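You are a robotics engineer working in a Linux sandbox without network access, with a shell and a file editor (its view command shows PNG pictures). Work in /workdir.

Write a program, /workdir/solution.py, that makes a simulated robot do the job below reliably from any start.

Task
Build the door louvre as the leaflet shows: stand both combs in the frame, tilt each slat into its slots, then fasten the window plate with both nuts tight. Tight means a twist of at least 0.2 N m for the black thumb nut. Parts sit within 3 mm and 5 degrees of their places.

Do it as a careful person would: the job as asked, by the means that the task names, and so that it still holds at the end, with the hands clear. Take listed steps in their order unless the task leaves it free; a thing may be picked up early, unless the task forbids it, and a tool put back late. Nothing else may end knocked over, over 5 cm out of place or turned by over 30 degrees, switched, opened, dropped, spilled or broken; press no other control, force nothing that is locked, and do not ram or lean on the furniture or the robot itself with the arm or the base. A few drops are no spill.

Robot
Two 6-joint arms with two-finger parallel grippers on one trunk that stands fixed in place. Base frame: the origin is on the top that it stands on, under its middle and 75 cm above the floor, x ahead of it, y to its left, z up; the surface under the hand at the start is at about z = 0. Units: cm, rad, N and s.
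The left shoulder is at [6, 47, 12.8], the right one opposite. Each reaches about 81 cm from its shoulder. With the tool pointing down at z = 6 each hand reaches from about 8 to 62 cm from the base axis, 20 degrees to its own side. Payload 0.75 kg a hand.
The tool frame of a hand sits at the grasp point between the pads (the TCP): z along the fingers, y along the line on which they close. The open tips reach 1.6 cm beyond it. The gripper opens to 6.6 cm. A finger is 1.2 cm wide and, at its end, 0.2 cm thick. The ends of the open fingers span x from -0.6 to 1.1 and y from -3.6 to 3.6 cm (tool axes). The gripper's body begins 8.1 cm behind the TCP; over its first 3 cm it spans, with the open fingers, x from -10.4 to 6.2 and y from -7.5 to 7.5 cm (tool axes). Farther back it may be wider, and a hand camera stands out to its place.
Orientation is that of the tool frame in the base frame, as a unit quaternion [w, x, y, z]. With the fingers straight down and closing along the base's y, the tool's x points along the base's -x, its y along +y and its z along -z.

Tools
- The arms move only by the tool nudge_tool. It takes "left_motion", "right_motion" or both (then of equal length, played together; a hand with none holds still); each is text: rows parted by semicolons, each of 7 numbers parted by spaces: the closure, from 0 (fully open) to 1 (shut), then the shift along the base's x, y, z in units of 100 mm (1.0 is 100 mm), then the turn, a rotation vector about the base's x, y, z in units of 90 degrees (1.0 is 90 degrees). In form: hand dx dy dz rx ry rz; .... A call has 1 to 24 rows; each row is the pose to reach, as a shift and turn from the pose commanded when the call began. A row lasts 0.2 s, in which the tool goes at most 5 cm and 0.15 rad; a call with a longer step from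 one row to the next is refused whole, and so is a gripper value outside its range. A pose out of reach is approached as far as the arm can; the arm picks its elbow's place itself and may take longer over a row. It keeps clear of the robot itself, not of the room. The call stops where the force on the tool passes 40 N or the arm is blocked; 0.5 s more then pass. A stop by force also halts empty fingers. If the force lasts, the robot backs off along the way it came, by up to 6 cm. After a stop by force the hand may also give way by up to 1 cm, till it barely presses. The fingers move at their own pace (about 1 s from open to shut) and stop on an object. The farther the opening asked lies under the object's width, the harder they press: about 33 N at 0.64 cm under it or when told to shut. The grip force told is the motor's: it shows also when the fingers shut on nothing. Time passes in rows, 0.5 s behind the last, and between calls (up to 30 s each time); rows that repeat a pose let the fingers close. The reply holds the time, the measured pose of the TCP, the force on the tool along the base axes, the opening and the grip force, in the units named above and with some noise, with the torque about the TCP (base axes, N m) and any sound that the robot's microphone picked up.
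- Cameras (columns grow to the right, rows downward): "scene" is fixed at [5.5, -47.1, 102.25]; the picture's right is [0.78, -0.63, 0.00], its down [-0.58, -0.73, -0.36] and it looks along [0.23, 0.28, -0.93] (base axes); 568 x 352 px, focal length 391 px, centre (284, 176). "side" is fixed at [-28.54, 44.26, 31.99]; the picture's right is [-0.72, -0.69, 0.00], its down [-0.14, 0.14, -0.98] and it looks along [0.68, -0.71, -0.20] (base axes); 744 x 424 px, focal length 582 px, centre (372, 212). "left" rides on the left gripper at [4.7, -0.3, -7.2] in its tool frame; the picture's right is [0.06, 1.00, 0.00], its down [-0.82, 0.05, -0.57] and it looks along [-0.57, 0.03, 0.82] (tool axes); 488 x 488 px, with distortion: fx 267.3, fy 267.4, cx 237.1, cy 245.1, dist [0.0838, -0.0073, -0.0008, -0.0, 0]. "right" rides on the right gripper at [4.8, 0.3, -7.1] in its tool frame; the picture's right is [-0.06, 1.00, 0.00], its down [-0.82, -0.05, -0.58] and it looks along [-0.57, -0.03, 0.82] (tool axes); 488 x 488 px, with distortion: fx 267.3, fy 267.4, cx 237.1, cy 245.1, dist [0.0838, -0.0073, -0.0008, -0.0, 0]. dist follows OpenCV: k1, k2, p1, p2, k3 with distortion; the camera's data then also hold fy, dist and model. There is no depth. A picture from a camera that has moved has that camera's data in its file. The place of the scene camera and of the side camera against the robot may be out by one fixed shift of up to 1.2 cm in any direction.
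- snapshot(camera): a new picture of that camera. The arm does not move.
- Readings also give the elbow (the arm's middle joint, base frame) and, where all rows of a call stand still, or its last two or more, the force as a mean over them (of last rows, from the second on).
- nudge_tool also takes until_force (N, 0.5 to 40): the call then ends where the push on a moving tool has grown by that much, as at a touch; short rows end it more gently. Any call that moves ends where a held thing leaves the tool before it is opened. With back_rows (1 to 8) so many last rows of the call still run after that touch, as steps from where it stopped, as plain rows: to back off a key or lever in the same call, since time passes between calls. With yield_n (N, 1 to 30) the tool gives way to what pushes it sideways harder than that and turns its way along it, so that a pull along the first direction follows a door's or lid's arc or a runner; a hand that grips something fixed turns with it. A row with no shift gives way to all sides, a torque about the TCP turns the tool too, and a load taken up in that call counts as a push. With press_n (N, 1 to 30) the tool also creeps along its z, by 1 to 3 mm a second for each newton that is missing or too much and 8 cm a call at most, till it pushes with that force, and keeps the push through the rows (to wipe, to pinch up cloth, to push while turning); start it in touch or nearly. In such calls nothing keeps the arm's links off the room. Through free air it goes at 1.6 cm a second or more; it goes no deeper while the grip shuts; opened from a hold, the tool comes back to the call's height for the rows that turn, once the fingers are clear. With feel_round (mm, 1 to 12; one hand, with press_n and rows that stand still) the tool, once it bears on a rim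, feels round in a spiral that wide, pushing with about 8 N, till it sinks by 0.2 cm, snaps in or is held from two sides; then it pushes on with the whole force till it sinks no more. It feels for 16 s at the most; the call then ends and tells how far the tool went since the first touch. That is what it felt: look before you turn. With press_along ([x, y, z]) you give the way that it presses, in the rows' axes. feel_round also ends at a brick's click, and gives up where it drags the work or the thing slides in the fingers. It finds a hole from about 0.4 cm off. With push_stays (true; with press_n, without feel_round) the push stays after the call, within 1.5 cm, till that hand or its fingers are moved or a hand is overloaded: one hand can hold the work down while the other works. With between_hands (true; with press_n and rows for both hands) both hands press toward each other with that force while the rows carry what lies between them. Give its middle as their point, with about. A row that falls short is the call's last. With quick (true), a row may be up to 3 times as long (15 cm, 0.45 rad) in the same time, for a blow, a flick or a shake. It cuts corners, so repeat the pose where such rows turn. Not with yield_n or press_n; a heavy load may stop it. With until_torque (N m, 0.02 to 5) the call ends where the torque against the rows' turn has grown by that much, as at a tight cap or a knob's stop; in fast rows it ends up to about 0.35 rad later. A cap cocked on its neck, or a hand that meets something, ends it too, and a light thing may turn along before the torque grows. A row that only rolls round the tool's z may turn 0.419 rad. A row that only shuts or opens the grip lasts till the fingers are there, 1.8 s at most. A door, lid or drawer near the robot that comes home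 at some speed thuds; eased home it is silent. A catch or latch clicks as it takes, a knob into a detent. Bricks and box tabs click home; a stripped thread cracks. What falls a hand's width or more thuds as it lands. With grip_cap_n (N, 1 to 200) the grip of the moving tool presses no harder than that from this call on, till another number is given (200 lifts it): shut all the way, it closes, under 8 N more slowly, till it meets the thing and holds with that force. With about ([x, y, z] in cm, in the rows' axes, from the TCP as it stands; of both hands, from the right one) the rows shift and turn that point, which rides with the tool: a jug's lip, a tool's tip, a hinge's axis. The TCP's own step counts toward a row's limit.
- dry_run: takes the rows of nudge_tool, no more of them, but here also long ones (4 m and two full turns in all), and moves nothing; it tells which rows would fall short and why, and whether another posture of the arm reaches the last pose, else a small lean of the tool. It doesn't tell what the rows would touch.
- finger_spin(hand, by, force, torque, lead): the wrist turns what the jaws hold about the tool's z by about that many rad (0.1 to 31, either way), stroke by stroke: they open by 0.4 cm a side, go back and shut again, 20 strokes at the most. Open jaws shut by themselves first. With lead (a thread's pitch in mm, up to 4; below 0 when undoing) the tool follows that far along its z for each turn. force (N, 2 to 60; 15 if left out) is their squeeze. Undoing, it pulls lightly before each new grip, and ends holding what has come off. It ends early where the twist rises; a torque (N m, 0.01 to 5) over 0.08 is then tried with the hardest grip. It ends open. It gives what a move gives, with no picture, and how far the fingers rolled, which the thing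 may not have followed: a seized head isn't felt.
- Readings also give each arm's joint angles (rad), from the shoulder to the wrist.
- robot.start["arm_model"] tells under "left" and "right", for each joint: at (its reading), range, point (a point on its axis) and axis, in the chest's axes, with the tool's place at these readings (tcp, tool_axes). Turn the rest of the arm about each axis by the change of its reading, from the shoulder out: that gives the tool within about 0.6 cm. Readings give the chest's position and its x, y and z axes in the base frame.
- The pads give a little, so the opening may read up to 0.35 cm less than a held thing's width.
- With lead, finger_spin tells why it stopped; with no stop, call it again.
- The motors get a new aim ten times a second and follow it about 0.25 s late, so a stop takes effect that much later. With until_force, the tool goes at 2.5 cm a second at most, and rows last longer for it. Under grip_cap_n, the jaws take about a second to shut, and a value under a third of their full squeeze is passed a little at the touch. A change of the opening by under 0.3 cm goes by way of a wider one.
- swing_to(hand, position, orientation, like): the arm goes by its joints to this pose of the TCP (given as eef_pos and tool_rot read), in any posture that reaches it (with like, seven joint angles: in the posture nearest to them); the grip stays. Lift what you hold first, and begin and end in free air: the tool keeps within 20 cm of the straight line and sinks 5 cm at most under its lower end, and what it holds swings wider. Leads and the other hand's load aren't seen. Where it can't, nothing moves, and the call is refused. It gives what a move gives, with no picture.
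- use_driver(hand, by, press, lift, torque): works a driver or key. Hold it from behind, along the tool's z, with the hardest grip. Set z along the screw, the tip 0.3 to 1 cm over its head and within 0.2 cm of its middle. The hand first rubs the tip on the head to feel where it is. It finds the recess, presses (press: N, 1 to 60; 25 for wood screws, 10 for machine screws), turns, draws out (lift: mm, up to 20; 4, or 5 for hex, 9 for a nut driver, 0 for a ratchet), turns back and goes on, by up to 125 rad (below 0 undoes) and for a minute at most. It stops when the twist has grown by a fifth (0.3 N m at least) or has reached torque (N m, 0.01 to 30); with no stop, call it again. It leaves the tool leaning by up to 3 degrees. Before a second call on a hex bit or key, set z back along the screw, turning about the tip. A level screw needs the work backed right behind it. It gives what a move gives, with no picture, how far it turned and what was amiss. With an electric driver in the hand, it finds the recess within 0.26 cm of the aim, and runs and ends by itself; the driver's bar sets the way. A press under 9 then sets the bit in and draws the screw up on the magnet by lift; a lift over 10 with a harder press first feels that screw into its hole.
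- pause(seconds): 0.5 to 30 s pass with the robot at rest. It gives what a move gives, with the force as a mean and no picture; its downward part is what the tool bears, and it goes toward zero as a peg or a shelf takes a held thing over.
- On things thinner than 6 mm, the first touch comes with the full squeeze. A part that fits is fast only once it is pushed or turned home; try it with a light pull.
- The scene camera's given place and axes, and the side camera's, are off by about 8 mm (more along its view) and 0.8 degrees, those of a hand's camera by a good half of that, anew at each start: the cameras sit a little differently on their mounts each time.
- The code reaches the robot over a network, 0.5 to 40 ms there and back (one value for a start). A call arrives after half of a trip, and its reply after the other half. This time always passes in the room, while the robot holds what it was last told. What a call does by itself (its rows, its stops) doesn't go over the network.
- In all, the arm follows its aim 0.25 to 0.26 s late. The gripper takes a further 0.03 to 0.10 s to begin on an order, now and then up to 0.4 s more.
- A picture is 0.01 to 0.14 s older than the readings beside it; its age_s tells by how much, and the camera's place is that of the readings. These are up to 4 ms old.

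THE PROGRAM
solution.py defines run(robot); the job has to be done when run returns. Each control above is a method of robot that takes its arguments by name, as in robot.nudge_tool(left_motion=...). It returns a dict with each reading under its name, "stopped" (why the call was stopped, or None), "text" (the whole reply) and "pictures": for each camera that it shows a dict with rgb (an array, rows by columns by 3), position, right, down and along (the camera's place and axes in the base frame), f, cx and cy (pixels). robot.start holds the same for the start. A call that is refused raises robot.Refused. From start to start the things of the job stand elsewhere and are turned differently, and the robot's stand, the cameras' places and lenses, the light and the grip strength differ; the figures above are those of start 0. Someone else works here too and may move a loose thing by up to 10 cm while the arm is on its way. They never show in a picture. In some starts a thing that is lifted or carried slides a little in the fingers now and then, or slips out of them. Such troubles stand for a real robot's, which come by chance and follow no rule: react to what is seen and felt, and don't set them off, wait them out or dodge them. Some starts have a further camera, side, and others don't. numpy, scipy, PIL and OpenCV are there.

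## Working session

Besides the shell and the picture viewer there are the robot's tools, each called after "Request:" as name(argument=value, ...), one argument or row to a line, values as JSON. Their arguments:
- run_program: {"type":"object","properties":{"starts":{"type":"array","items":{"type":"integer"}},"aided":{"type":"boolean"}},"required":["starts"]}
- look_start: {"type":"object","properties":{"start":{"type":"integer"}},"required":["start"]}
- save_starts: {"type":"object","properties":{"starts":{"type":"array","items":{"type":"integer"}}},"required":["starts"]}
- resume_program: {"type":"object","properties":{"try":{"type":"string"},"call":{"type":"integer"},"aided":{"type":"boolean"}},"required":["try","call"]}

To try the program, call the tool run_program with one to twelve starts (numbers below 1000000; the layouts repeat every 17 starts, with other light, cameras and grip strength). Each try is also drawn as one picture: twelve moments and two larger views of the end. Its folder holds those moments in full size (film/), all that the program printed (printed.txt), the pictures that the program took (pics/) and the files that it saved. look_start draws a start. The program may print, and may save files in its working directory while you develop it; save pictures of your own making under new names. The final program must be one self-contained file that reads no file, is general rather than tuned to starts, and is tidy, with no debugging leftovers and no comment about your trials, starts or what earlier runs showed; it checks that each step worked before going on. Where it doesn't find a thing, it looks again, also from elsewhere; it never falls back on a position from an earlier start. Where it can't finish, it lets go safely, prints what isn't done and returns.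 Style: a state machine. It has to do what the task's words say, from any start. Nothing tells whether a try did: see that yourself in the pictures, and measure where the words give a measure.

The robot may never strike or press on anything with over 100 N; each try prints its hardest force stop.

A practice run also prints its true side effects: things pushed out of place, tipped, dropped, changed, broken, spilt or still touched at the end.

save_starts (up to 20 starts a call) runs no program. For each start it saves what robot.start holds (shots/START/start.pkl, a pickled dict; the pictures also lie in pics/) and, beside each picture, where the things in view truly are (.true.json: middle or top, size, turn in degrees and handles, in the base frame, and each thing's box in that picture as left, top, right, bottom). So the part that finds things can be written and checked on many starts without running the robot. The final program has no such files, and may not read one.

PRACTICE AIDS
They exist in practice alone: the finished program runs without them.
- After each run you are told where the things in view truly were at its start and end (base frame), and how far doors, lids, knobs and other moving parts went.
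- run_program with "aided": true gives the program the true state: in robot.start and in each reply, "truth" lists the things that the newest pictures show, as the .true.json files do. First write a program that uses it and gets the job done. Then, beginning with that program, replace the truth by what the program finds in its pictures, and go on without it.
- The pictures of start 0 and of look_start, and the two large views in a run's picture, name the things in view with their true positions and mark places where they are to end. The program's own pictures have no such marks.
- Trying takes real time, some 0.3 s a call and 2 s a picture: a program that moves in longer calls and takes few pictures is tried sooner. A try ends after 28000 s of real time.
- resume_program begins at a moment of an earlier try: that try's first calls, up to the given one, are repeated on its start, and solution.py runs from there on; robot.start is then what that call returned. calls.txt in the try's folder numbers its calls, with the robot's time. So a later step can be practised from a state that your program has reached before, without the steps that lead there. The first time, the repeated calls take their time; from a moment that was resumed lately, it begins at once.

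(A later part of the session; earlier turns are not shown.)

```bash
cd /workdir; cat src/20_vision.py src/40_bench.py src/45_search.py
```

```text
# ---------------------------------------------------------------------------------------------
# Fitting shapes to pictures
# ---------------------------------------------------------------------------------------------

class View:
    """A picture with its lens. Bodies are (shape, pose in the camera's frame)."""

    BINS = 8

    def __init__(self, picture):
        self.rgb = np.asarray(picture["rgb"], np.float32)[..., :3]
        self.size = np.array(self.rgb.shape[1::-1])
        self.told = axes(picture["right"], picture["down"], picture["along"], picture["position"])
        self.focal = np.array([picture["f"], picture.get("fy", picture["f"])], float)
        self.centre = np.array([picture["cx"], picture["cy"]], float)
        self.dist = np.array(picture.get("dist", np.zeros(5)), float)
        self.soft = cv2.GaussianBlur(self.rgb, (0, 0), 0.7)
        self.light = float(np.percentile(self.soft[::4, ::4, 1], 85)) / 170
        self.blocked = np.zeros(self.rgb.shape[:2], np.uint8)
        red, green, blue = np.log(cv2.GaussianBlur(self.rgb, (0, 0), 1.0) + 8).transpose(2, 0, 1)
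        self.is_blue = (blue - green > 0.2) & (blue - red > 0.42)
        self.is_green = (green - red > 0.16) & (green - blue > 0.07)
        grey, warmth = self.soft.mean(2) / self.light, red - blue
        colder = np.percentile(warmth[grey > np.percentile(grey, 70)], 70) - warmth
        self.is_black = ((grey < 50) | ((grey < 100) & (colder > 0.05))) & (colder < 0.28)
        self.nearest = {}

    def project(self, points):
        depth = np.maximum(points[..., 2], 0.05)
        x, y = points[..., 0] / depth, points[..., 1] / depth
        k1, k2, p1, p2, k3 = self.dist
        r = np.minimum(x * x + y * y, 4.0)
        grow = 1 + r * (k1 + r * (k2 + r * k3))
        return np.stack([x * grow + 2 * p1 * x * y + p2 * (r + 2 * x * x),
                         y * grow + p1 * (r + 2 * y * y) + 2 * p2 * x * y], -1) * self.focal + self.centre

    def rays(self, pixels):
        lens = np.array([[self.focal[0], 0, self.centre[0]], [0, self.focal[1], self.centre[1]], [0, 0, 1]])
        flat = cv2.undistortPoints(np.array(pixels, float).reshape(-1, 1, 2), lens, self.dist)
        return np.c_[flat.reshape(-1, 2), np.ones(len(flat))]

    def at(self, image, pixels):
        index = np.clip(np.round(pixels).astype(int), 0, self.size - 1)
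        return image[index[..., 1], index[..., 0]]

    def shows(self, points, margin=3):
        """Which points fall in the picture, clear of the hand's own fingers."""
        pixels = self.project(points)
        inside = ((pixels >= margin) & (pixels < self.size - margin)).all(-1) & (points[..., 2] > 1)
        return inside & (self.at(self.blocked, pixels) == 0)

    def hidden(self, points, bodies):
        hidden = np.zeros(len(points), bool)
        for shape, pose in bodies:
            into = inv(pose)
            hidden |= shape.hides(into[:3, 3], carry(into, points))
        return hidden

    def outline(self, bodies, screens=()):
        """The bodies' visible edges: points, directions, deviations in pixels and body numbers."""
        rows = []
        for number, (shape, pose) in enumerate(bodies):
            points = carry(pose, shape.table[:, :3])
            table = shape.table[self.shows(points)]
            points = carry(pose, table[:, :3])
            along, face, other, twin = (table[:, i:i + 3] @ pose[:3, :3].T for i in (3, 6, 9, 12))
            sight = unit(points)
            front, beside = (sight * face).sum(1) < 1e-6, (sight * other).sum(1) < 0
            keep = (front != beside) | (front & (table[:, 15] > 0))
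            keep &= np.abs((sight * along).sum(1)) < 0.97
            normal = unit(np.cross(sight, along))
            width = np.abs((twin * normal).sum(1)) * self.focal[0] / points[:, 2] * beside
            keep &= front | (width > 2.5) | ~twin.any(1)
            sigma = 0.5 + np.where(width < 3.5, 0.6 * width, 0.5)
            rows.append(np.c_[points, along, sigma, np.full(len(sigma), number),
                              np.full(len(sigma), shape.blue)][keep])
        rows = np.vstack(rows)
        return rows[~self.hidden(rows[:, :3], list(bodies) + list(screens))]

    def linearise(self, rows, pivot):
        """Pixels, edge normals and how the pixels move with a twist in the pivot's frame."""
        points = rows[:, :3]
        pixels = self.project(points)
        slope = np.stack([(self.project(points + 1e-3 * e) - pixels) * 1e3 for e in np.eye(3)], -1)
        along = unit(np.einsum("nij,nj->ni", slope, rows[:, 3:6]))
        slope = slope @ pivot[:3, :3]
        lever = carry(inv(pivot), points)
        motion = np.concatenate([slope, np.cross(lever[:, None], slope)], -1)
        return pixels, np.c_[-along[:, 1], along[:, 0]], motion

    def nearest_edges(self, blue):
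        """For each edge direction and pixel, the nearest edge pixel of that direction."""
        if blue not in self.nearest:
            logs = np.log(cv2.GaussianBlur(self.rgb, (0, 0), 1.0) + 30 * self.light)
            gx, gy = (cv2.Sobel(logs, cv2.CV_32F, *order) * 125 for order in ((1, 0), (0, 1)))
            found = cv2.Canny(gx.astype(np.int16), gy.astype(np.int16), 25, 50, L2gradient=True) > 0
            near_blue = cv2.dilate(self.is_blue.astype(np.uint8), np.ones((5, 5), np.uint8)) > 0
            found &= (self.blocked == 0) & (near_blue | (not blue))
            angle = 0.5 * np.arctan2((2 * gx * gy).sum(2), (gx * gx - gy * gy).sum(2))
            maps = []
            for k in range(self.BINS):
                edges = found & (np.abs(np.sin(angle - k * np.pi / self.BINS)) < 0.36)
                edges[0, 0] = True
                label = cv2.distanceTransformWithLabels((~edges).astype(np.uint8), cv2.DIST_L2, 3,
                                                        labelType=cv2.DIST_LABEL_PIXEL)[1]
                maps.append(np.argwhere(edges)[:, ::-1].astype(np.int16)[label - 1])
            self.nearest[blue] = np.array(maps)
        return self.nearest[blue]

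    def search(self, rows, pivot, cov, tries):
        """Pulls many guesses onto the nearest edges and gives the best distinct twists."""
        rng = np.random.default_rng(0)
        rows = rows[rng.permutation(len(rows))[:260]]
        pixels, normal, motion = self.linearise(rows, pivot)
        across = np.einsum("ni,nij->nj", normal, motion)
        bins = np.round(np.arctan2(normal[:, 1], normal[:, 0]) * self.BINS / np.pi).astype(int) % self.BINS
        kinds = [(self.nearest_edges(blue), rows[:, 8] == blue) for blue in (False, True)
                 if (rows[:, 8] == blue).any()]
        guess = rng.standard_normal((tries, 6)) @ np.linalg.cholesky(cov).T * 1.2
        guess[0] = 0
        prior = np.linalg.inv(cov)
        for reach in (14, 10, 7, 5, 4, 3, 2.5, 2, 2):
            now = pixels + np.einsum("nij,tj->tni", motion, guess)
            index = np.clip(np.round(now).astype(int), 0, self.size - 1)
            miss = np.zeros_like(now)
            for maps, mine in kinds:
                miss[:, mine] = maps[bins[mine], index[:, mine, 1], index[:, mine, 0]] - now[:, mine]
            near = 1 / (1 + (miss ** 2).sum(2) / reach ** 2) ** 2
            weight = near / (4 * reach ** 2)
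            normal_eq = (weight[:, :, None] * across).transpose(0, 2, 1) @ across + prior
            pull = (weight * (miss * normal).sum(2)) @ across - guess @ prior
            guess = guess + np.linalg.solve(normal_eq, pull[..., None])[..., 0]
        score = near.mean(1) - 0.004 * ((guess @ prior) * guess).sum(1)
        best = []
        for i in np.argsort(-score):
            if len(best) == 3 or score[i] < score.max() - 0.12:
                break
            if all(np.abs(across @ (guess[i] - other)).max() > 4 for other in best):
                best.append(guess[i])
        return best

    def edge_offsets(self, pixels, normal, reach):
        """How far along each normal the nearest clear edge lies; NaN where there is none."""
        steps = np.arange(-reach - 1.5, reach + 1.6, 0.5)
        profile = 0
        for side in (-1.0, 0.0, 1.0):
            grid = (pixels + side * normal[:, ::-1] * (1, -1))[:, None] + steps[:, None] * normal[:, None]
            grid = grid.astype(np.float32)
            profile = profile + cv2.remap(self.soft, grid[..., 0], grid[..., 1], cv2.INTER_LINEAR,
                                          borderMode=cv2.BORDER_REPLICATE) / 3
        slope = np.linalg.norm(profile[:, 4:] - profile[:, :-4], axis=2)
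        contrast = slope / (profile[:, 2:-2].mean(2) + 40 * self.light)
        left, mid, right = slope[:, :-2], slope[:, 1:-1], slope[:, 2:]
        peak = (mid >= left) & (mid > right) & (contrast[:, 1:-1] > 0.09)
        offset = steps[3:-3] + 0.25 * (left - right) / np.minimum(left - 2 * mid + right, -1e-6)
        merit = np.where(peak, np.sqrt(np.minimum(contrast[:, 1:-1], 0.6)) / (1 + (offset / reach) ** 2 * 3), 0)
        pick = np.arange(len(pixels)), merit.argmax(1)
        return np.where(merit[pick] > 0, offset[pick], np.nan)

    def refine(self, bodies, screens, pivot, cov, six):
        """Sub-pixel fit from a close guess."""
        prior = np.linalg.inv(cov)
        fit = Fit(pivot, len(bodies))
        for stage, reach in enumerate((4, 3, 2, 2)):
            change = pivot @ twist(six) @ inv(pivot)
            if stage % 2 == 0:
                rows = self.outline([(shape, change @ pose) for shape, pose in bodies], screens)
                if len(rows) < 12:
                    return fit
                back = inv(change)
                points, along = carry(back, rows[:, :3]), rows[:, 3:6] @ back[:3, :3].T
            rows[:, :3], rows[:, 3:6] = carry(change, points), along @ change[:3, :3].T
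            pixels, normal, motion = self.linearise(rows, pivot @ shift(*six[:3]))
            across = np.einsum("ni,nij->nj", normal, motion)
            offset = self.edge_offsets(pixels, normal, reach)
            seen, offset, step = ~np.isnan(offset), np.nan_to_num(offset), np.zeros(6)
            for _ in range(4):
                miss = (offset - across @ step) / (rows[:, 6] * reach * 0.6)
                weight = seen / (1 + miss ** 2) ** 2 / rows[:, 6] ** 2 / 4
                information = (across * weight[:, None]).T @ across
                step = np.linalg.solve(information + prior, across.T @ (weight * offset) - prior @ six)
            six = untwist(moved(twist(six), step))
        good = seen & (np.abs(offset - across @ step) < 0.5 + rows[:, 6])
        owner = rows[:, 7].astype(int)
        fit.six, fit.pose, fit.information = six, pivot @ twist(six), information
        fit.visible = np.bincount(owner, minlength=len(bodies))
        fit.matched = np.bincount(owner, good, minlength=len(bodies))
        fit.share, fit.surprise = good.mean(), float(six @ prior @ six)
        fit.cov = np.linalg.inv(information + prior)
        return fit

    def fit(self, bodies, pivot, cov, screens=(), tries=60):
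        """Moves the bodies as one, by a twist of this covariance in the pivot's frame, onto the edges."""
        rows = self.outline(bodies, screens)
        if len(rows) < 12:
            return Fit(pivot, len(bodies))
        guesses = self.search(rows, pivot, cov, tries) if tries else [np.zeros(6)]
        fits = [self.refine(bodies, screens, pivot, cov, six) for six in guesses]
        return max(fits, key=lambda fit: fit.matched.sum() / max(fit.visible.sum(), 0.7 * len(rows))
                   - 0.003 * fit.surprise)


class Fit:
    """The outcome of a fit: the pivot's new pose, and how many edge points agree with it."""

    def __init__(self, pose, bodies):
        self.pose, self.six = pose, np.zeros(6)
        self.information, self.cov = np.zeros((6, 6)), np.eye(6)
        self.visible, self.matched = np.zeros(bodies), np.zeros(bodies)
        self.share, self.surprise = 0.0, 0.0

    def good(self, share=0.55, points=30):
        return self.share >= share and self.matched.sum() >= points



# ---------------------------------------------------------------------------------------------
# What lies where
# ---------------------------------------------------------------------------------------------

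class Part:
    """A thing on the bench. Grip is its pose in the tool that holds it, seat that in the frame once fitted."""

    def __init__(self, shape, place=None):
        self.shape, self.place = shape, place
        self.holder, self.grip, self.seat, self.on_rest = None, None, None, place is not None

    @property
    def pose(self):
        return self.holder.pose @ self.grip if self.holder else self.place

    @pose.setter
    def pose(self, pose):
        self.place, self.grip = pose, inv(self.holder.pose) @ pose if self.holder else None

    def give_to(self, arm):
        pose = self.pose
        if self.holder:
            self.holder.load = None
        if arm:
            arm.load = self
        self.holder, self.on_rest = arm, False
        self.pose = pose


def kit_parts(board):
    rests = ([(BOARD, shift()), (FRAME, FRAME_REST), (PLATE, PLATE_REST)]
             + [(COMB, rest) for rest in COMB_RESTS] + [(SLAT, rest) for rest in SLAT_RESTS])
    return [Part(shape, board @ rest) for shape, rest in rests]


def find_board(view):
    """The kitting board's pose in a fixed camera's picture, from its green and the blue combs; or None."""
    cell, into = 0.5, inv(view.told)
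    ground = np.stack(np.meshgrid(np.arange(-10, 90, cell), np.arange(-90, 70, cell), [2.0]), -1)[:, :, 0]
    points = carry(into, ground)
    green, blue = ((view.at(mask, view.project(points)) & view.shows(points)).astype(np.float32)
                   for mask in (view.is_green, view.is_blue))
    patch = np.stack(np.meshgrid(*[np.arange(-45, 45.1, cell)] * 2, [0.0]), -1)[:, :, 0]

    def covers(pose, half):
        return (np.abs(carry(inv(pose), patch)[..., :2]) < half).all(-1).astype(np.float32)

    guesses = []
    for yaw in range(0, 360, 3):
        combs = sum(covers(rz(yaw) @ rest, np.add(COMB_HALF, 0.5)) for rest in COMB_RESTS)
        score = (cv2.filter2D(green, -1, covers(rz(yaw), BOARD_HALF), borderType=cv2.BORDER_CONSTANT)
                 + cv2.filter2D(blue, -1, 3 * combs, borderType=cv2.BORDER_CONSTANT))
        guesses.append((score.max(), yaw, *ground.reshape(-1, 3)[score.argmax(), :2]))
    _, yaw, x, y = max(guesses)
    board = into @ shift(x, y) @ rz(yaw)
    for cov, tries in ((spread(1.2, (0.8, 0.8, 2)), 400), (spread(0.3, 0.4), 20)):
        fit = view.fit([(part.shape, part.pose) for part in kit_parts(board)], board, cov, tries=tries)
        board = fit.pose
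    board = view.told @ board
    return shift(*board[:2, 3]) @ turn(EZ * np.arctan2(board[1, 0], board[0, 0])) if fit.good(0.45, 400) else None


class Bench:
    """The parts, and the looks that keep them and the arms' calibration up to date."""

    def __init__(self, robot, body):
        self.robot, self.body, self.parts = robot, body, []

    def lay_out(self, board):
        self.parts = kit_parts(board) + [Part(NUT), Part(NUT)]
        self.board, self.frame = self.parts[:2]
        self.frame.seat = shift()

    def picture(self, camera):
        return View(self.robot.snapshot(camera=camera)["pictures"][camera])

    def known(self, *besides):
        return [part for part in self.parts if part.pose is not None and part not in besides]

    def terrain(self, *besides, spare=1.5):
        bodies = [(part.shape, part.pose) for part in self.known(*besides) if not part.holder]
        return Terrain(bodies + [(LEAFLET, self.board.pose)], spare)

    @staticmethod
    def bodies(view, parts):
        return [(part.shape, inv(view.camera) @ part.pose) for part in parts]

    def learn_mount(self, arm, view):
        """Finds the camera's place on the hand from where the fingers show."""
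        calibration = arm.calibration
        mount = calibration.mount()
        fit = view.fit([(finger_edges(arm.width), inv(mount))], np.eye(4), spread(0.4, 0.35), tries=120)
        if fit.good(0.85):
            calibration.learn(calibration.mount, mount @ inv(fit.pose), fit.cov + spread(0.05, 0.1))
        return fit.good(0.85)

    def look(self, arm, view=None):
        """Takes a picture with the hand's camera and calibrates the arm on the parts that lie still."""
        view = view or self.picture(arm.side)
        view.camera = arm.camera
        for hand in self.body.arms:
            block_fingers(view, inv(hand.pose) @ view.camera, hand.width)
        model = arm.calibration.camera_model(arm.joints)
        doubt = arm.calibration.doubt(model)
        still = [part for part in self.parts if part.on_rest or part.seat is not None]
        tries = int(np.clip(200 * np.sqrt(np.trace(doubt[:3, :3])), 20, 600))
        fit = view.fit(self.bodies(view, still), np.eye(4), doubt + spread(0.12, 0.25),
                       self.bodies(view, self.known(*still)), tries)
        view.kit, view.calibrated = fit, fit.good(0.6, 120)
        if view.calibrated:
            arm.calibration.learn(model, view.camera @ inv(fit.pose), fit.cov + spread(0.025, 0.05))
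            view.camera = arm.camera
        return view

    def measure(self, view, part, cov, guess=None, tries=40):
        """Fits one part near a guess, with this covariance in its own frame; the fit's pose is in the world."""
        pose = inv(view.camera) @ (part.pose if guess is None else guess)
        fit = view.fit([(part.shape, pose)], pose, cov, self.bodies(view, self.known(part)), tries)
        fit.pose = view.camera @ fit.pose
        return fit

    def update(self, view, part, cov, share=0.7, points=25):
        """Moves the part to where the picture shows it; tells whether it does."""
        fit = self.measure(view, part, cov, tries=120)
        if fit.good(share, points):
            part.pose = fit.pose
        return fit.good(share, points)

    def follow_frame(self, view):
        """The frame has a little play in its stops; moves it, with all that is in it, to where it shows."""
        parts = [part for part in self.parts if part.seat is not None]
        rest = inv(view.camera) @ self.board.pose @ FRAME_REST
        fit = view.fit([(part.shape, rest @ part.seat) for part in parts], rest,
                       spread((0.1, 0.1, 0.05), (0.1, 0.1, 0.3)), self.bodies(view, self.known(*parts)), 20)
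        for part in parts if fit.good(0.6, 60) else ():
            part.pose = view.camera @ fit.pose @ part.seat
        return view


class Finder:
    """Finds a loose part in a hand camera's picture, wherever and however it has come to lie."""

    CELL, LEVELS = 0.2, (0.0, BOARD_TOP, 2.7, BOARD_TOP + WALL_TOP + 0.1)
    NUT_TILTS = [rz(yaw) @ rx(tilt) for tilt in (25, 55, 90, 135) for yaw in range(0, 360, 45)]

    def __init__(self, bench, view, part):
        self.bench, self.view, self.part, self.nut = bench, view, part, part.shape is NUT
        self.logs = np.log(view.soft + 20 * view.light)
        self.terrain = bench.terrain(part, spare=0)
        self.coloured = view.is_blue if part.shape.blue else ~(view.is_green | view.is_blue)
        self.unexplained = 1 - view.blocked
        if self.nut:
            self.coloured = self.coloured & view.is_black
        else:
            for pixel in view.project(view.outline(bench.bodies(view, bench.known(part)))[:, :3]):
                cv2.circle(self.unexplained, np.round(pixel).astype(int).tolist(), 3, 0, -1)

    def dark_spots(self, pixels, shown):
        dark = (self.view.at(self.coloured, pixels) & shown).astype(np.float32)
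        inner, outer = (cv2.GaussianBlur(dark, (0, 0), size / self.CELL) for size in (0.7, 1.8))
        yield shift(), (inner - outer) / 2

    def outlines(self, pixels, shown):
        """Correlates the edges' directions, as doubled angles, with those of the part's upper face."""
        plan = cv2.remap(self.logs, pixels.astype(np.float32), None, cv2.INTER_LINEAR)
        plan = plan - 0.7 * plan.mean(2, keepdims=True)
        slope = (cv2.Sobel(plan, cv2.CV_32F, 1, 0) + 1j * cv2.Sobel(plan, cv2.CV_32F, 0, 1)) ** 2
        field = shown * -slope.sum(2) / (np.abs(slope).sum(2) + 0.1)
        real, imaginary = (cv2.GaussianBlur(half.astype(np.float32), (0, 0), 1.0) for half in (field.real, field.imag))
        face = self.part.shape.table[self.part.shape.table[:, 8] > 0.5]
        for yaw in range(0, 180, 4):
            place, along = (np.exp(1j * yaw * DEG) * (face[:, i] + 1j * face[:, i + 1]) for i in (0, 3))
            kernel = np.zeros((141, 141), complex)
            cells = np.round(np.array([place.imag, place.real]) / self.CELL).astype(int) + 70
            kernel[tuple(cells)] = along ** 2 * (1 + 2 * np.abs(face[:, 4])) / len(face)
            yield rz(yaw), cv2.filter2D(real, -1, kernel.real) + cv2.filter2D(imaginary, -1, kernel.imag)

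    def guesses(self, count):
        """The likeliest places on the levels that a part can lie on, as (level, pose)."""
        view, board, found, best = self.view, self.bench.board.pose, [], []
        span, leaflet = int(1.4 * self.part.shape.table[:, 0].max() / self.CELL), Terrain([(LEAFLET, board)], 0)
        for level in self.LEVELS:
            grid = np.meshgrid(np.arange(-30, 22, self.CELL), np.arange(-52, 52, self.CELL), level + 0.2 + 0.8 * self.nut)
            ground = carry(board, np.stack(grid, -1)[:, :, 0])
            points, heights = carry(inv(view.camera), ground), self.terrain.under(ground)
            pixels = view.project(points)
            borne = cv2.dilate((np.abs(heights - level) < 0.5).astype(np.uint8), np.ones((span, span))) > 0
            borne &= (heights < level + 1.6) & (np.linalg.norm(points, axis=2) < 40)
            borne &= (grid[0][:, :, 0] < BOARD_HALF[0] + 6 * self.nut) & (leaflet.under(ground) == 0)
            shown = view.shows(points) & (view.at(self.unexplained, pixels) > 0)
            for attitude, score in (self.dark_spots if self.nut else self.outlines)(pixels, shown):
                score = (score * borne).astype(np.float32)
                peaks = (score >= cv2.dilate(score, np.ones((11, 11), np.uint8))) & (score > 0.1)
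                found += [(value, level, shift(*point - board[:3, 3]) @ board @ attitude)
                          for value, point in zip(score[peaks], ground[peaks])]
        for _, level, pose in sorted(found, key=lambda guess: -guess[0]):
            if len(best) < count and all(np.linalg.norm(gap(pose, other) * (1, 1, 1, 4, 4, 4)) > 1.1 for _, other in best):
                best.append((level, pose))
        return best

    def trials(self, level, pose):
        """The poses to fit from, each with its covariance and a bonus for lying as things mostly do."""
        if not self.nut:
            for flip in HALF_TURNS if self.part.shape is COMB else HALF_TURNS[:1]:
                yield pose @ flip, spread((0.4, 0.4, 0.03), (0.3, 0.3, 3)), 0.04
                yield pose @ flip, spread((0.5, 0.5, 0.9), (14, 8, 4)), 0.0
            return
        eye = self.view.camera[:3, 3]
        for attitude in [shift(), rx(180)] + self.NUT_TILTS:
            height = level - carry(attitude, NUT.table[:, :3])[:, 2].min()
            place = shift(*eye + (pose[:3, 3] - eye) * (height - eye[2]) / (pose[2, 3] - eye[2])) @ attitude
            if abs(attitude[2, 2]) > 0.99:
                yield place, spread((0.3, 0.3, 0.04), (0.5, 0.5, 0.01)), 0.04 + 0.02 * attitude[2, 2]
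            else:
                yield place, spread(0.27, (12, 12, 0.01)), 0.0

    def stands_out(self, pose):
        """How well a part at this pose has its own colour, and another one round it, from 0 to 1."""
        view, shape = self.view, self.part.shape
        pose = inv(view.camera) @ pose
        pixels = view.project(carry(pose, shape.table[:, :3]))
        low, high = np.clip([pixels.min(0) - 6, pixels.max(0) + 7], 0, view.size).astype(int)
        window = slice(low[1], high[1]), slice(low[0], high[0])
        grid = np.stack(np.meshgrid(np.arange(low[0], high[0]), np.arange(low[1], high[1])), -1)
        rays = view.rays(grid)
        mask = view.hidden(rays * 200, [(shape, pose)]).reshape(grid.shape[:2]).astype(np.uint8)
        near = rays * (pose[:3, 2] @ pose[:3, 3] / (rays @ pose[:3, 2]))[:, None] if not self.nut else rays * pose[2, 3]
        seen = ~view.hidden(near * 0.97, self.bench.bodies(view, self.bench.known(self.part))).reshape(mask.shape)
        seen &= view.blocked[window] == 0
        inside = (cv2.erode(mask, np.ones((3, 3))) > 0) & seen
        band = (cv2.dilate(mask, np.ones((9, 9))) > cv2.dilate(mask, np.ones((5, 5)))) & seen
        if not inside.any() or not band.any():
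            return 0.0
        logs, weight = self.logs[window], inside.astype(np.float32)[..., None]
        own = cv2.GaussianBlur(logs * weight, (0, 0), 3) / (cv2.GaussianBlur(weight, (0, 0), 3)[..., None] + 1e-6)
        change = np.linalg.norm(logs - own - 0.6 * (logs - own).mean(2, keepdims=True), axis=2)
        return (self.coloured[window] & (change < 0.22))[inside].mean() * (change > 0.09)[band].mean()

    def attempt(self, pose, cov, bonus):
        """Fits the part from this pose; gives the share of its edges that agree, and the trial to go on with."""
        fit = self.bench.measure(self.view, self.part, cov, pose, 20)
        return fit.matched.sum() / max(fit.visible.sum(), 0.22 * len(self.part.shape.table)) + bonus, fit.pose, cov, bonus

    def candidates(self):
        """The best fits near each guess, as (merit, pose), the likeliest first."""
        alike, found = [other for other in self.bench.known(self.part) if other.shape is self.part.shape], []
        for level, guess in self.guesses(6):
            fits = [self.attempt(*trial) for trial in self.trials(level, guess)]
            for count in (6, 3, 2):
                fits = sorted((fit for fit in fits if fit[0] > 0.4), key=lambda fit: -fit[0])[:count]
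                fits = [max(fit, self.attempt(*fit[1:]), key=lambda fit: fit[0]) for fit in fits]
            found += [(share + 0.5 * (self.stands_out(pose) - 1), pose) for share, pose, *_ in fits
                      if all(distance(pose, other.pose) > 1.5 + 0.7 * self.nut for other in alike)]
        return sorted(found, key=lambda fit: -fit[0])

    def find(self):
        """The poses at which such a part shows, one on each line of sight."""
        eye, poses = self.view.camera[:3, 3], []
        for merit, pose in self.candidates():
            sight = unit(pose[:3, 3] - eye)
            if merit > 0.73 and all(np.linalg.norm(np.cross(sight, other[:3, 3] - eye)) > 1.2 for other in poses):
                poses.append(pose)
        return poses
```

```bash
cd /workdir; cat dev/dbg.py dev/e6.py dev/build.py dev/ed.py; ls runs/016_start19 | head -30; grep -n "spin" runs/016_start19/printed.txt | head -30
```

```text
import pickle,time,io,base64,traceback,zlib
np.set_printoptions(linewidth=200,suppress=True,precision=2)
D=np.array([1,1,1,57.3,57.3,57.3])
class Spy:
    def __init__(s,robot,n=0): s.r=robot; s.n=n; s.start=robot.start; s.Refused=robot.Refused; s.truth=robot.start.get('truth'); s.clock=0; s.t0=time.time(); s.last=robot.start
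    def __getattr__(s,name):
        def call(**kw):
            s.n+=1
            try: r=getattr(s.r,name)(**kw)
            except s.Refused as e: print('  REFUSED',s.n,name,str(e)[:300]); raise
            if r.get('truth'): s.truth=r['truth']
            s.clock=r.get('clock',s.clock); s.last=r
            extra=[l for l in r.get('text','').split('\n') if l and not l.startswith(('clock','left_','right_','chest','left j','right j','stops so')) ]
            if name!='snapshot' and (extra or r.get('stopped')): print('  SAYS',s.n,name,' | '.join(extra)[:600],'| stopped=',str(r.get('stopped'))[:80])
            return r
        return call
def draw(v,bodies,screens=(),sc=2,text=None):
    im=cv2.resize(np.clip(v.rgb[:,:,::-1],0,255).astype(np.uint8),None,fx=sc,fy=sc,interpolation=cv2.INTER_CUBIC)
    rows=v.outline(bodies,screens) if bodies else []
    if len(rows):
        px,n,_=v.linearise(rows,np.eye(4)); off=v.edge_offsets(px,n,2)
        for p,o,r in zip(px,off,rows):
            c=(0,255,0) if abs(o)<.5+r[6] else (0,0,255)
            cv2.circle(im,tuple(np.round(((p+.5)*sc-.5)*8).astype(int)),7,c,-1,cv2.LINE_AA,3)
    if v.rgb.shape[0]==v.rgb.shape[1]: im=np.ascontiguousarray(im[::-1,::-1])
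    if text: cv2.putText(im,text,(5,40),0,.7,(0,255,255),2)
    return im
SHAPES=dict(COMB=COMB,SLAT=SLAT,PLATE=PLATE,NUT=NUT,FRAME=FRAME,BOARD=BOARD)
CLASSES={c.__name__:c for c in list(globals().values()) if isinstance(c,type) and c.__module__==__name__}
def freeze(obj,robot):
    class P(pickle.Pickler):
        def persistent_id(s,o):
            if o is robot: return 'robot'
            if isinstance(o,type) and CLASSES.get(o.__name__) is o: return 'c:'+o.__name__
            if isinstance(o,Shape): return [k for k,v in SHAPES.items() if v is o][0]
    f=io.BytesIO(); P(f,2).dump(obj); return f.getvalue()
def thaw(data,robot):
    class U(pickle.Unpickler):
        def persistent_load(s,k): return robot if k=='robot' else CLASSES[k[2:]] if k[:2]=='c:' else SHAPES[k]
    return U(io.BytesIO(data)).load()
G={}
def wrap(cls,name):
    def deco(f):
        old=getattr(cls,name); setattr(cls,name,lambda s,*a,**k:f(old,s,*a,**k))
    return deco
def st(tag,a,goal):
    r=G['r']; print('%4d %5.1f %-5s %s'%(r.n,r.clock,tag,a.side[0]),gap(goal@shift(*TIP),a.pose@shift(*TIP))*D,'F',a.force,'w',a.width)
@wrap(Body,'move')
def _(old,s,*paths):
    try: old(s,*paths)
    finally:
        for p in paths: st('move',p.arm,p.end)
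@wrap(Body,'push')
def _(old,s,p,**k): r=old(s,p,**k); st('push',p.arm,p.end); return r
@wrap(Body,'grip')
def _(old,s,a,o): g=a.pose; old(s,a,o); st('grip',a,g)
@wrap(Bench,'look')
def _(old,s,a,view=None):
    v=old(s,a,view); f=v.kit; v.n=G['r'].n; print('%4d       look  %s %.2f %d'%(v.n,a.side[0],f.share,f.matched.sum()),f.six*D)
    open('v%03d%s.pkl'%(v.n,a.side[0]),'wb').write(freeze(dict(bench=s,camera=v.camera),G['r'])); return v
@wrap(Bench,'measure')
def _(old,s,v,part,cov,*a,**k):
    f=old(s,v,part,cov,*a,**k)
    if not G.get('quiet'):
        print('           meas    %.2f %d'%(f.share,f.matched.sum()),f.six*D)
        B=s.bodies(v,s.known(part))+[(part.shape,inv(v.camera)@f.pose)]
        cv2.imwrite('d%03d.jpg'%G['r'].n,draw(v,B,sc=1.5,text='%d %s'%(G['r'].n,G.get('state',''))))
    return f
def traced(name,old):
    def state(s,*a):
        r=G['r']; G['state']=name; print('== %s call %d t %.0f real %.0f steps left %d'%(name,r.n,r.clock,time.time()-r.t0,len(s.steps)))
        open('s%03d.pkl'%r.n,'wb').write(freeze((s,name),r)) if not a else 0
        return old(s,*a)
    state.__name__=name; return state
import re as _re
for _n in STATES: setattr(Job,_n,traced(_n,getattr(Job,_n)))
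def upgrade(b):
    """old pickles -> new bench"""
    if hasattr(b.frame,'fitted'):
        F=b.board.pose@FRAME_REST; old=b.frame.pose
        for p in b.parts:
            p.seat=None
            if p.fitted:
                seats={COMB:COMB_SEATS,SLAT:SLAT_SEATS,PLATE:[PLATE_SEAT],NUT:NUT_SEATS}[p.shape]
                p.seat=min(seats,key=lambda s:np.linalg.norm((old@s-p.pose)[:3,3])); p.pose=F@p.seat
            del p.fitted
        b.frame.seat=shift(); b.frame.pose=F
def begin(robot):
    if RESUME:
        r=G['r']=Spy(robot,RESUME[0]); job,name=thaw(zlib.decompress(base64.b64decode(RESUME[1])),r); upgrade(job.bench); return job,getattr(job,name)
    r=G['r']=Spy(robot); job=Job(r); return job,job.locate
@wrap(Finder,'candidates')
def _(old,s): s.merits=old(s); return s.merits
@wrap(Finder,'find')
def _(old,s):
    q=G.get('quiet'); G['quiet']=1; r=old(s); G['quiet']=q; K=shift(36.2,-24.5)@inv(s.bench.board.pose)
    print('           find   ',['%.2f %s %d'%(m,np.round(carry(K,P[:3,3]),1),np.degrees(np.arccos(min(1,P[2,2])))) for m,P in s.merits[:4]])
    cv2.imwrite('d%03d.jpg'%G['r'].n,draw(s.view,[(s.part.shape,inv(s.view.camera)@P) for P in r[:1]],sc=1.5,text='%d find'%G['r'].n)); return r
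@wrap(Bench,'follow_frame')
def _(old,s,v):
    a=s.frame.pose; old(s,v); print('           frame          ',gap(a,s.frame.pose)*D,'tot',gap(s.board.pose@FRAME_REST,s.frame.pose)*D); return v
@wrap(Body,'spin')
def _(old,s,a,*k,**o): g=a.pose; r=old(s,a,*k,**o); st('spin',a,g); return r
@wrap(Job,'check')
def _(old,s):
    try: return old(s)
    finally:
        T=[t for t in G['r'].truth or [] if NAMES[s.part.shape].split()[-1] in t['name'] and ('comb' in t['name'])==(s.part.shape is COMB)]
        c=carry(shift(36.2,-24.5)@FRAME_REST,s.steps[0][1][:3,3]); t=min(T,key=lambda t:np.linalg.norm(t['centre']-c),default=None)
        if t: print('   TRUTH',t['name'],t['centre']-c,t['yaw'],t['tilt'],'  seen',None if s.part.pose is None else gap(s.seat,s.part.pose)*D)
Job.check.__name__='check'
def run(robot):
    job,state=begin(robot); job.run(state); print('END',G['r'].n,G['r'].clock,time.time()-G['r'].t0)
# plate and nuts only, no spinning
Job.regrip=traced('regrip',lambda s:s.done)
def run(robot):
    job,state=begin(robot)
    if not RESUME: job.steps=job.steps[11:]
    job.PATIENCE=5
    job.run(state); print('END',G['r'].n,G['r'].clock,time.time()-G['r'].t0)
import glob,sys,re,base64,zlib
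s=''.join(open(f).read() for f in sorted(glob.glob('/workdir/src/*.py')))
args=sys.argv[1:]; res=None
for a in list(args):
    if ':' in a:
        t,n=a.split(':'); args.remove(a)
        res=(int(n),base64.b64encode(zlib.compress(open(glob.glob('/workdir/runs/%s*/s%03d.pkl'%(t,int(n)))[0],'rb').read())).decode())
if args:
    states=[m for m in re.findall(r'\n    def (\w+)\(self(?:, trouble)?\)',s[s.index('class Job'):]) if re.search(r'self\.%s\b(?!\()'%m,s) and m not in ('seat','blade','picks') or m in ('recover','locate')]
    s+='\n\nSTATES=%r\nRESUME=%r\n'%(states,res)
for f in args: s+='\n\n'+open('/workdir/dev/'+f).read()
open('/workdir/solution.py','w').write(s); compile(s,'s','exec'); print(len(s.splitlines()),'lines')
def sub(f,a,b,n=1):
    f='/workdir/'+f; s=open(f).read(); assert s.count(a)>=1,(f,a); assert n==0 or s.count(a)==n,(f,a,s.count(a)); open(f,'w').write(s.replace(a,b))
def between(f,a,b,new):
    f='/workdir/'+f; s=open(f).read(); i=s.index(a); j=s.index(b,i) if b else len(s); open(f,'w').write(s[:i]+new+s[j:])
H,SH,K,V,A,B,S,G,J=['src/'+n+'.py' for n in '00_head 10_shapes 12_kit 20_vision 30_arm 40_bench 45_search 50_grips 60_job'.split()]
calls.txt
d015.jpg
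d020.jpg
d021.jpg
d027.jpg
d028.jpg
d033.jpg
d035.jpg
d036.jpg
d041.jpg
d046.jpg
d048.jpg
d053.jpg
d054.jpg
d060.jpg
d061.jpg
d066.jpg
d068.jpg
d069.jpg
d072.jpg
d077.jpg
d079.jpg
d084.jpg
d085.jpg
d091.jpg
d092.jpg
d098.jpg
d100.jpg
d108.jpg
d110.jpg
680:  SAYS 342 finger_spin fingers rolled: 14.486 | strokes: 6 | stopped= None
681: 342 596.2 spin  r [   0.09    0.33   -0.68   -1.9     0.21 -106.35] F [-1.2 -1.5 -0.3] w 6.55
696:  SAYS 350 finger_spin fingers rolled: 8.203 | strokes: 4 | stopped: the grip shut on nothing | stopped= the grip shut on nothing
697: 350 657.3 spin  r [ 0.49  0.01  0.52  0.35 -0.5  72.55] F [0.8 0.1 2.9] w 0.0
711:  SAYS 357 finger_spin fingers rolled: 7.226 | strokes: 4 | stopped: the grip shut on nothing | stopped= the grip shut on nothing
712: 357 719.4 spin  r [-0.2   0.23  0.4  -0.55  0.59 -5.98] F [2.4 0.6 2.4] w 0.0
727:  SAYS 365 finger_spin fingers rolled: 9.25 | strokes: 8 | stopped= None
728: 365 786.2 spin  r [   0.25    0.43   -0.92    0.16   -0.17 -106.39] F [1.1 2.8 1.5] w 3.96
743:  SAYS 373 finger_spin fingers rolled: 1.082 | strokes: 2 | stopped: the grip shut on nothing | stopped= the grip shut on nothing
744: 373 832.9 spin  r [   0.91    1.76    0.01    0.61   -0.16 -107.67] F [ 1.   1.2 -0.1] w 0.0
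759:  SAYS 381 finger_spin fingers rolled: 2.601 | strokes: 4 | stopped: the twist at the wrist rose to the torque asked for | stopped= the twist at the wrist rose to the torque asked for
760: 381 877.7 spin  r [ 0.87 -0.25 -0.87 -0.2  -0.13 -0.5 ] F [ 0.5  1.7 -0.3] w 5.98
863:  SAYS 424 finger_spin fingers rolled: 18.151 | strokes: 7 | stopped= None
864: 424 1013.8 spin  r [   0.18    0.03   -0.67   -1.36    1.04 -135.9 ] F [2.4 1.  0. ] w 3.91
880:  SAYS 433 finger_spin fingers rolled: 11.868 | strokes: 9 | stopped= None
881: 433 1085.5 spin  r [   0.44    0.18   -0.18   -1.15    0.68 -140.44] F [-0.2  0.2  0.4] w 3.91
896:  SAYS 441 finger_spin fingers rolled: 6.946 | strokes: 5 | stopped: it turns too hard, or the strokes slip, at about 0.26 N m | stopped= it turns too hard, or the strokes slip, at about 0.26 N m
897: 441 1134.2 spin  r [ -0.13   0.68  -0.29  -0.69   0.46 -54.99] F [1.2 1.7 0.6] w 3.86
912:  SAYS 449 finger_spin fingers rolled: 1.396 | strokes: 2 | stopped: the grip shut on nothing | stopped= the grip shut on nothing
913: 449 1163.4 spin  r [   1.26    1.67    0.16    0.1     0.39 -121.51] F [ 0.3 -0.1 -0.1] w 0.0
927:  SAYS 456 finger_spin fingers rolled: 1.344 | strokes: 2 | stopped: the grip shut on nothing | stopped= the grip shut on nothing
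928: 456 1203.1 spin  r [  0.66   1.84   0.22  -0.09   0.64 -95.37] F [-0.9 -0.1  0.9] w 0.0
942:  SAYS 463 finger_spin fingers rolled: 3.299 | strokes: 5 | stopped: the grip shut on nothing | stopped= the grip shut on nothing
943: 463 1280.5 spin  r [  1.96   0.68   0.86  -0.13  -0.53 -52.99] F [-0.9 -0.4  0.4] w 0.0
958:  SAYS 471 finger_spin fingers rolled: 1.396 | strokes: 2 | stopped: the grip shut on nothing | stopped= the grip shut on nothing
959: 471 1315.3 spin  r [   1.46    1.64    0.12   -0.44    0.24 -126.49] F [-0.9 -0.5  0.8] w 0.0
973:  SAYS 478 finger_spin fingers rolled: 1.71 | strokes: 2 | stopped: the grip shut on nothing | stopped= the grip shut on nothing
974: 478 1345.4 spin  r [ -0.07   1.39  -0.17  -1.13   1.68 -72.66] F [ 0.  -0.2  1.1] w 1.8
989:  SAYS 485 finger_spin fingers rolled: 2.007 | strokes: 3 | stopped: the twist at the wrist rose to the torque asked for | stopped= the twist at the wrist rose to the torque asked for
990: 485 1383.1 spin  r [ -0.11   0.95  -0.13  -1.67   1.26 -73.39] F [-1.1 -0.9  0.3] w 6.6
```

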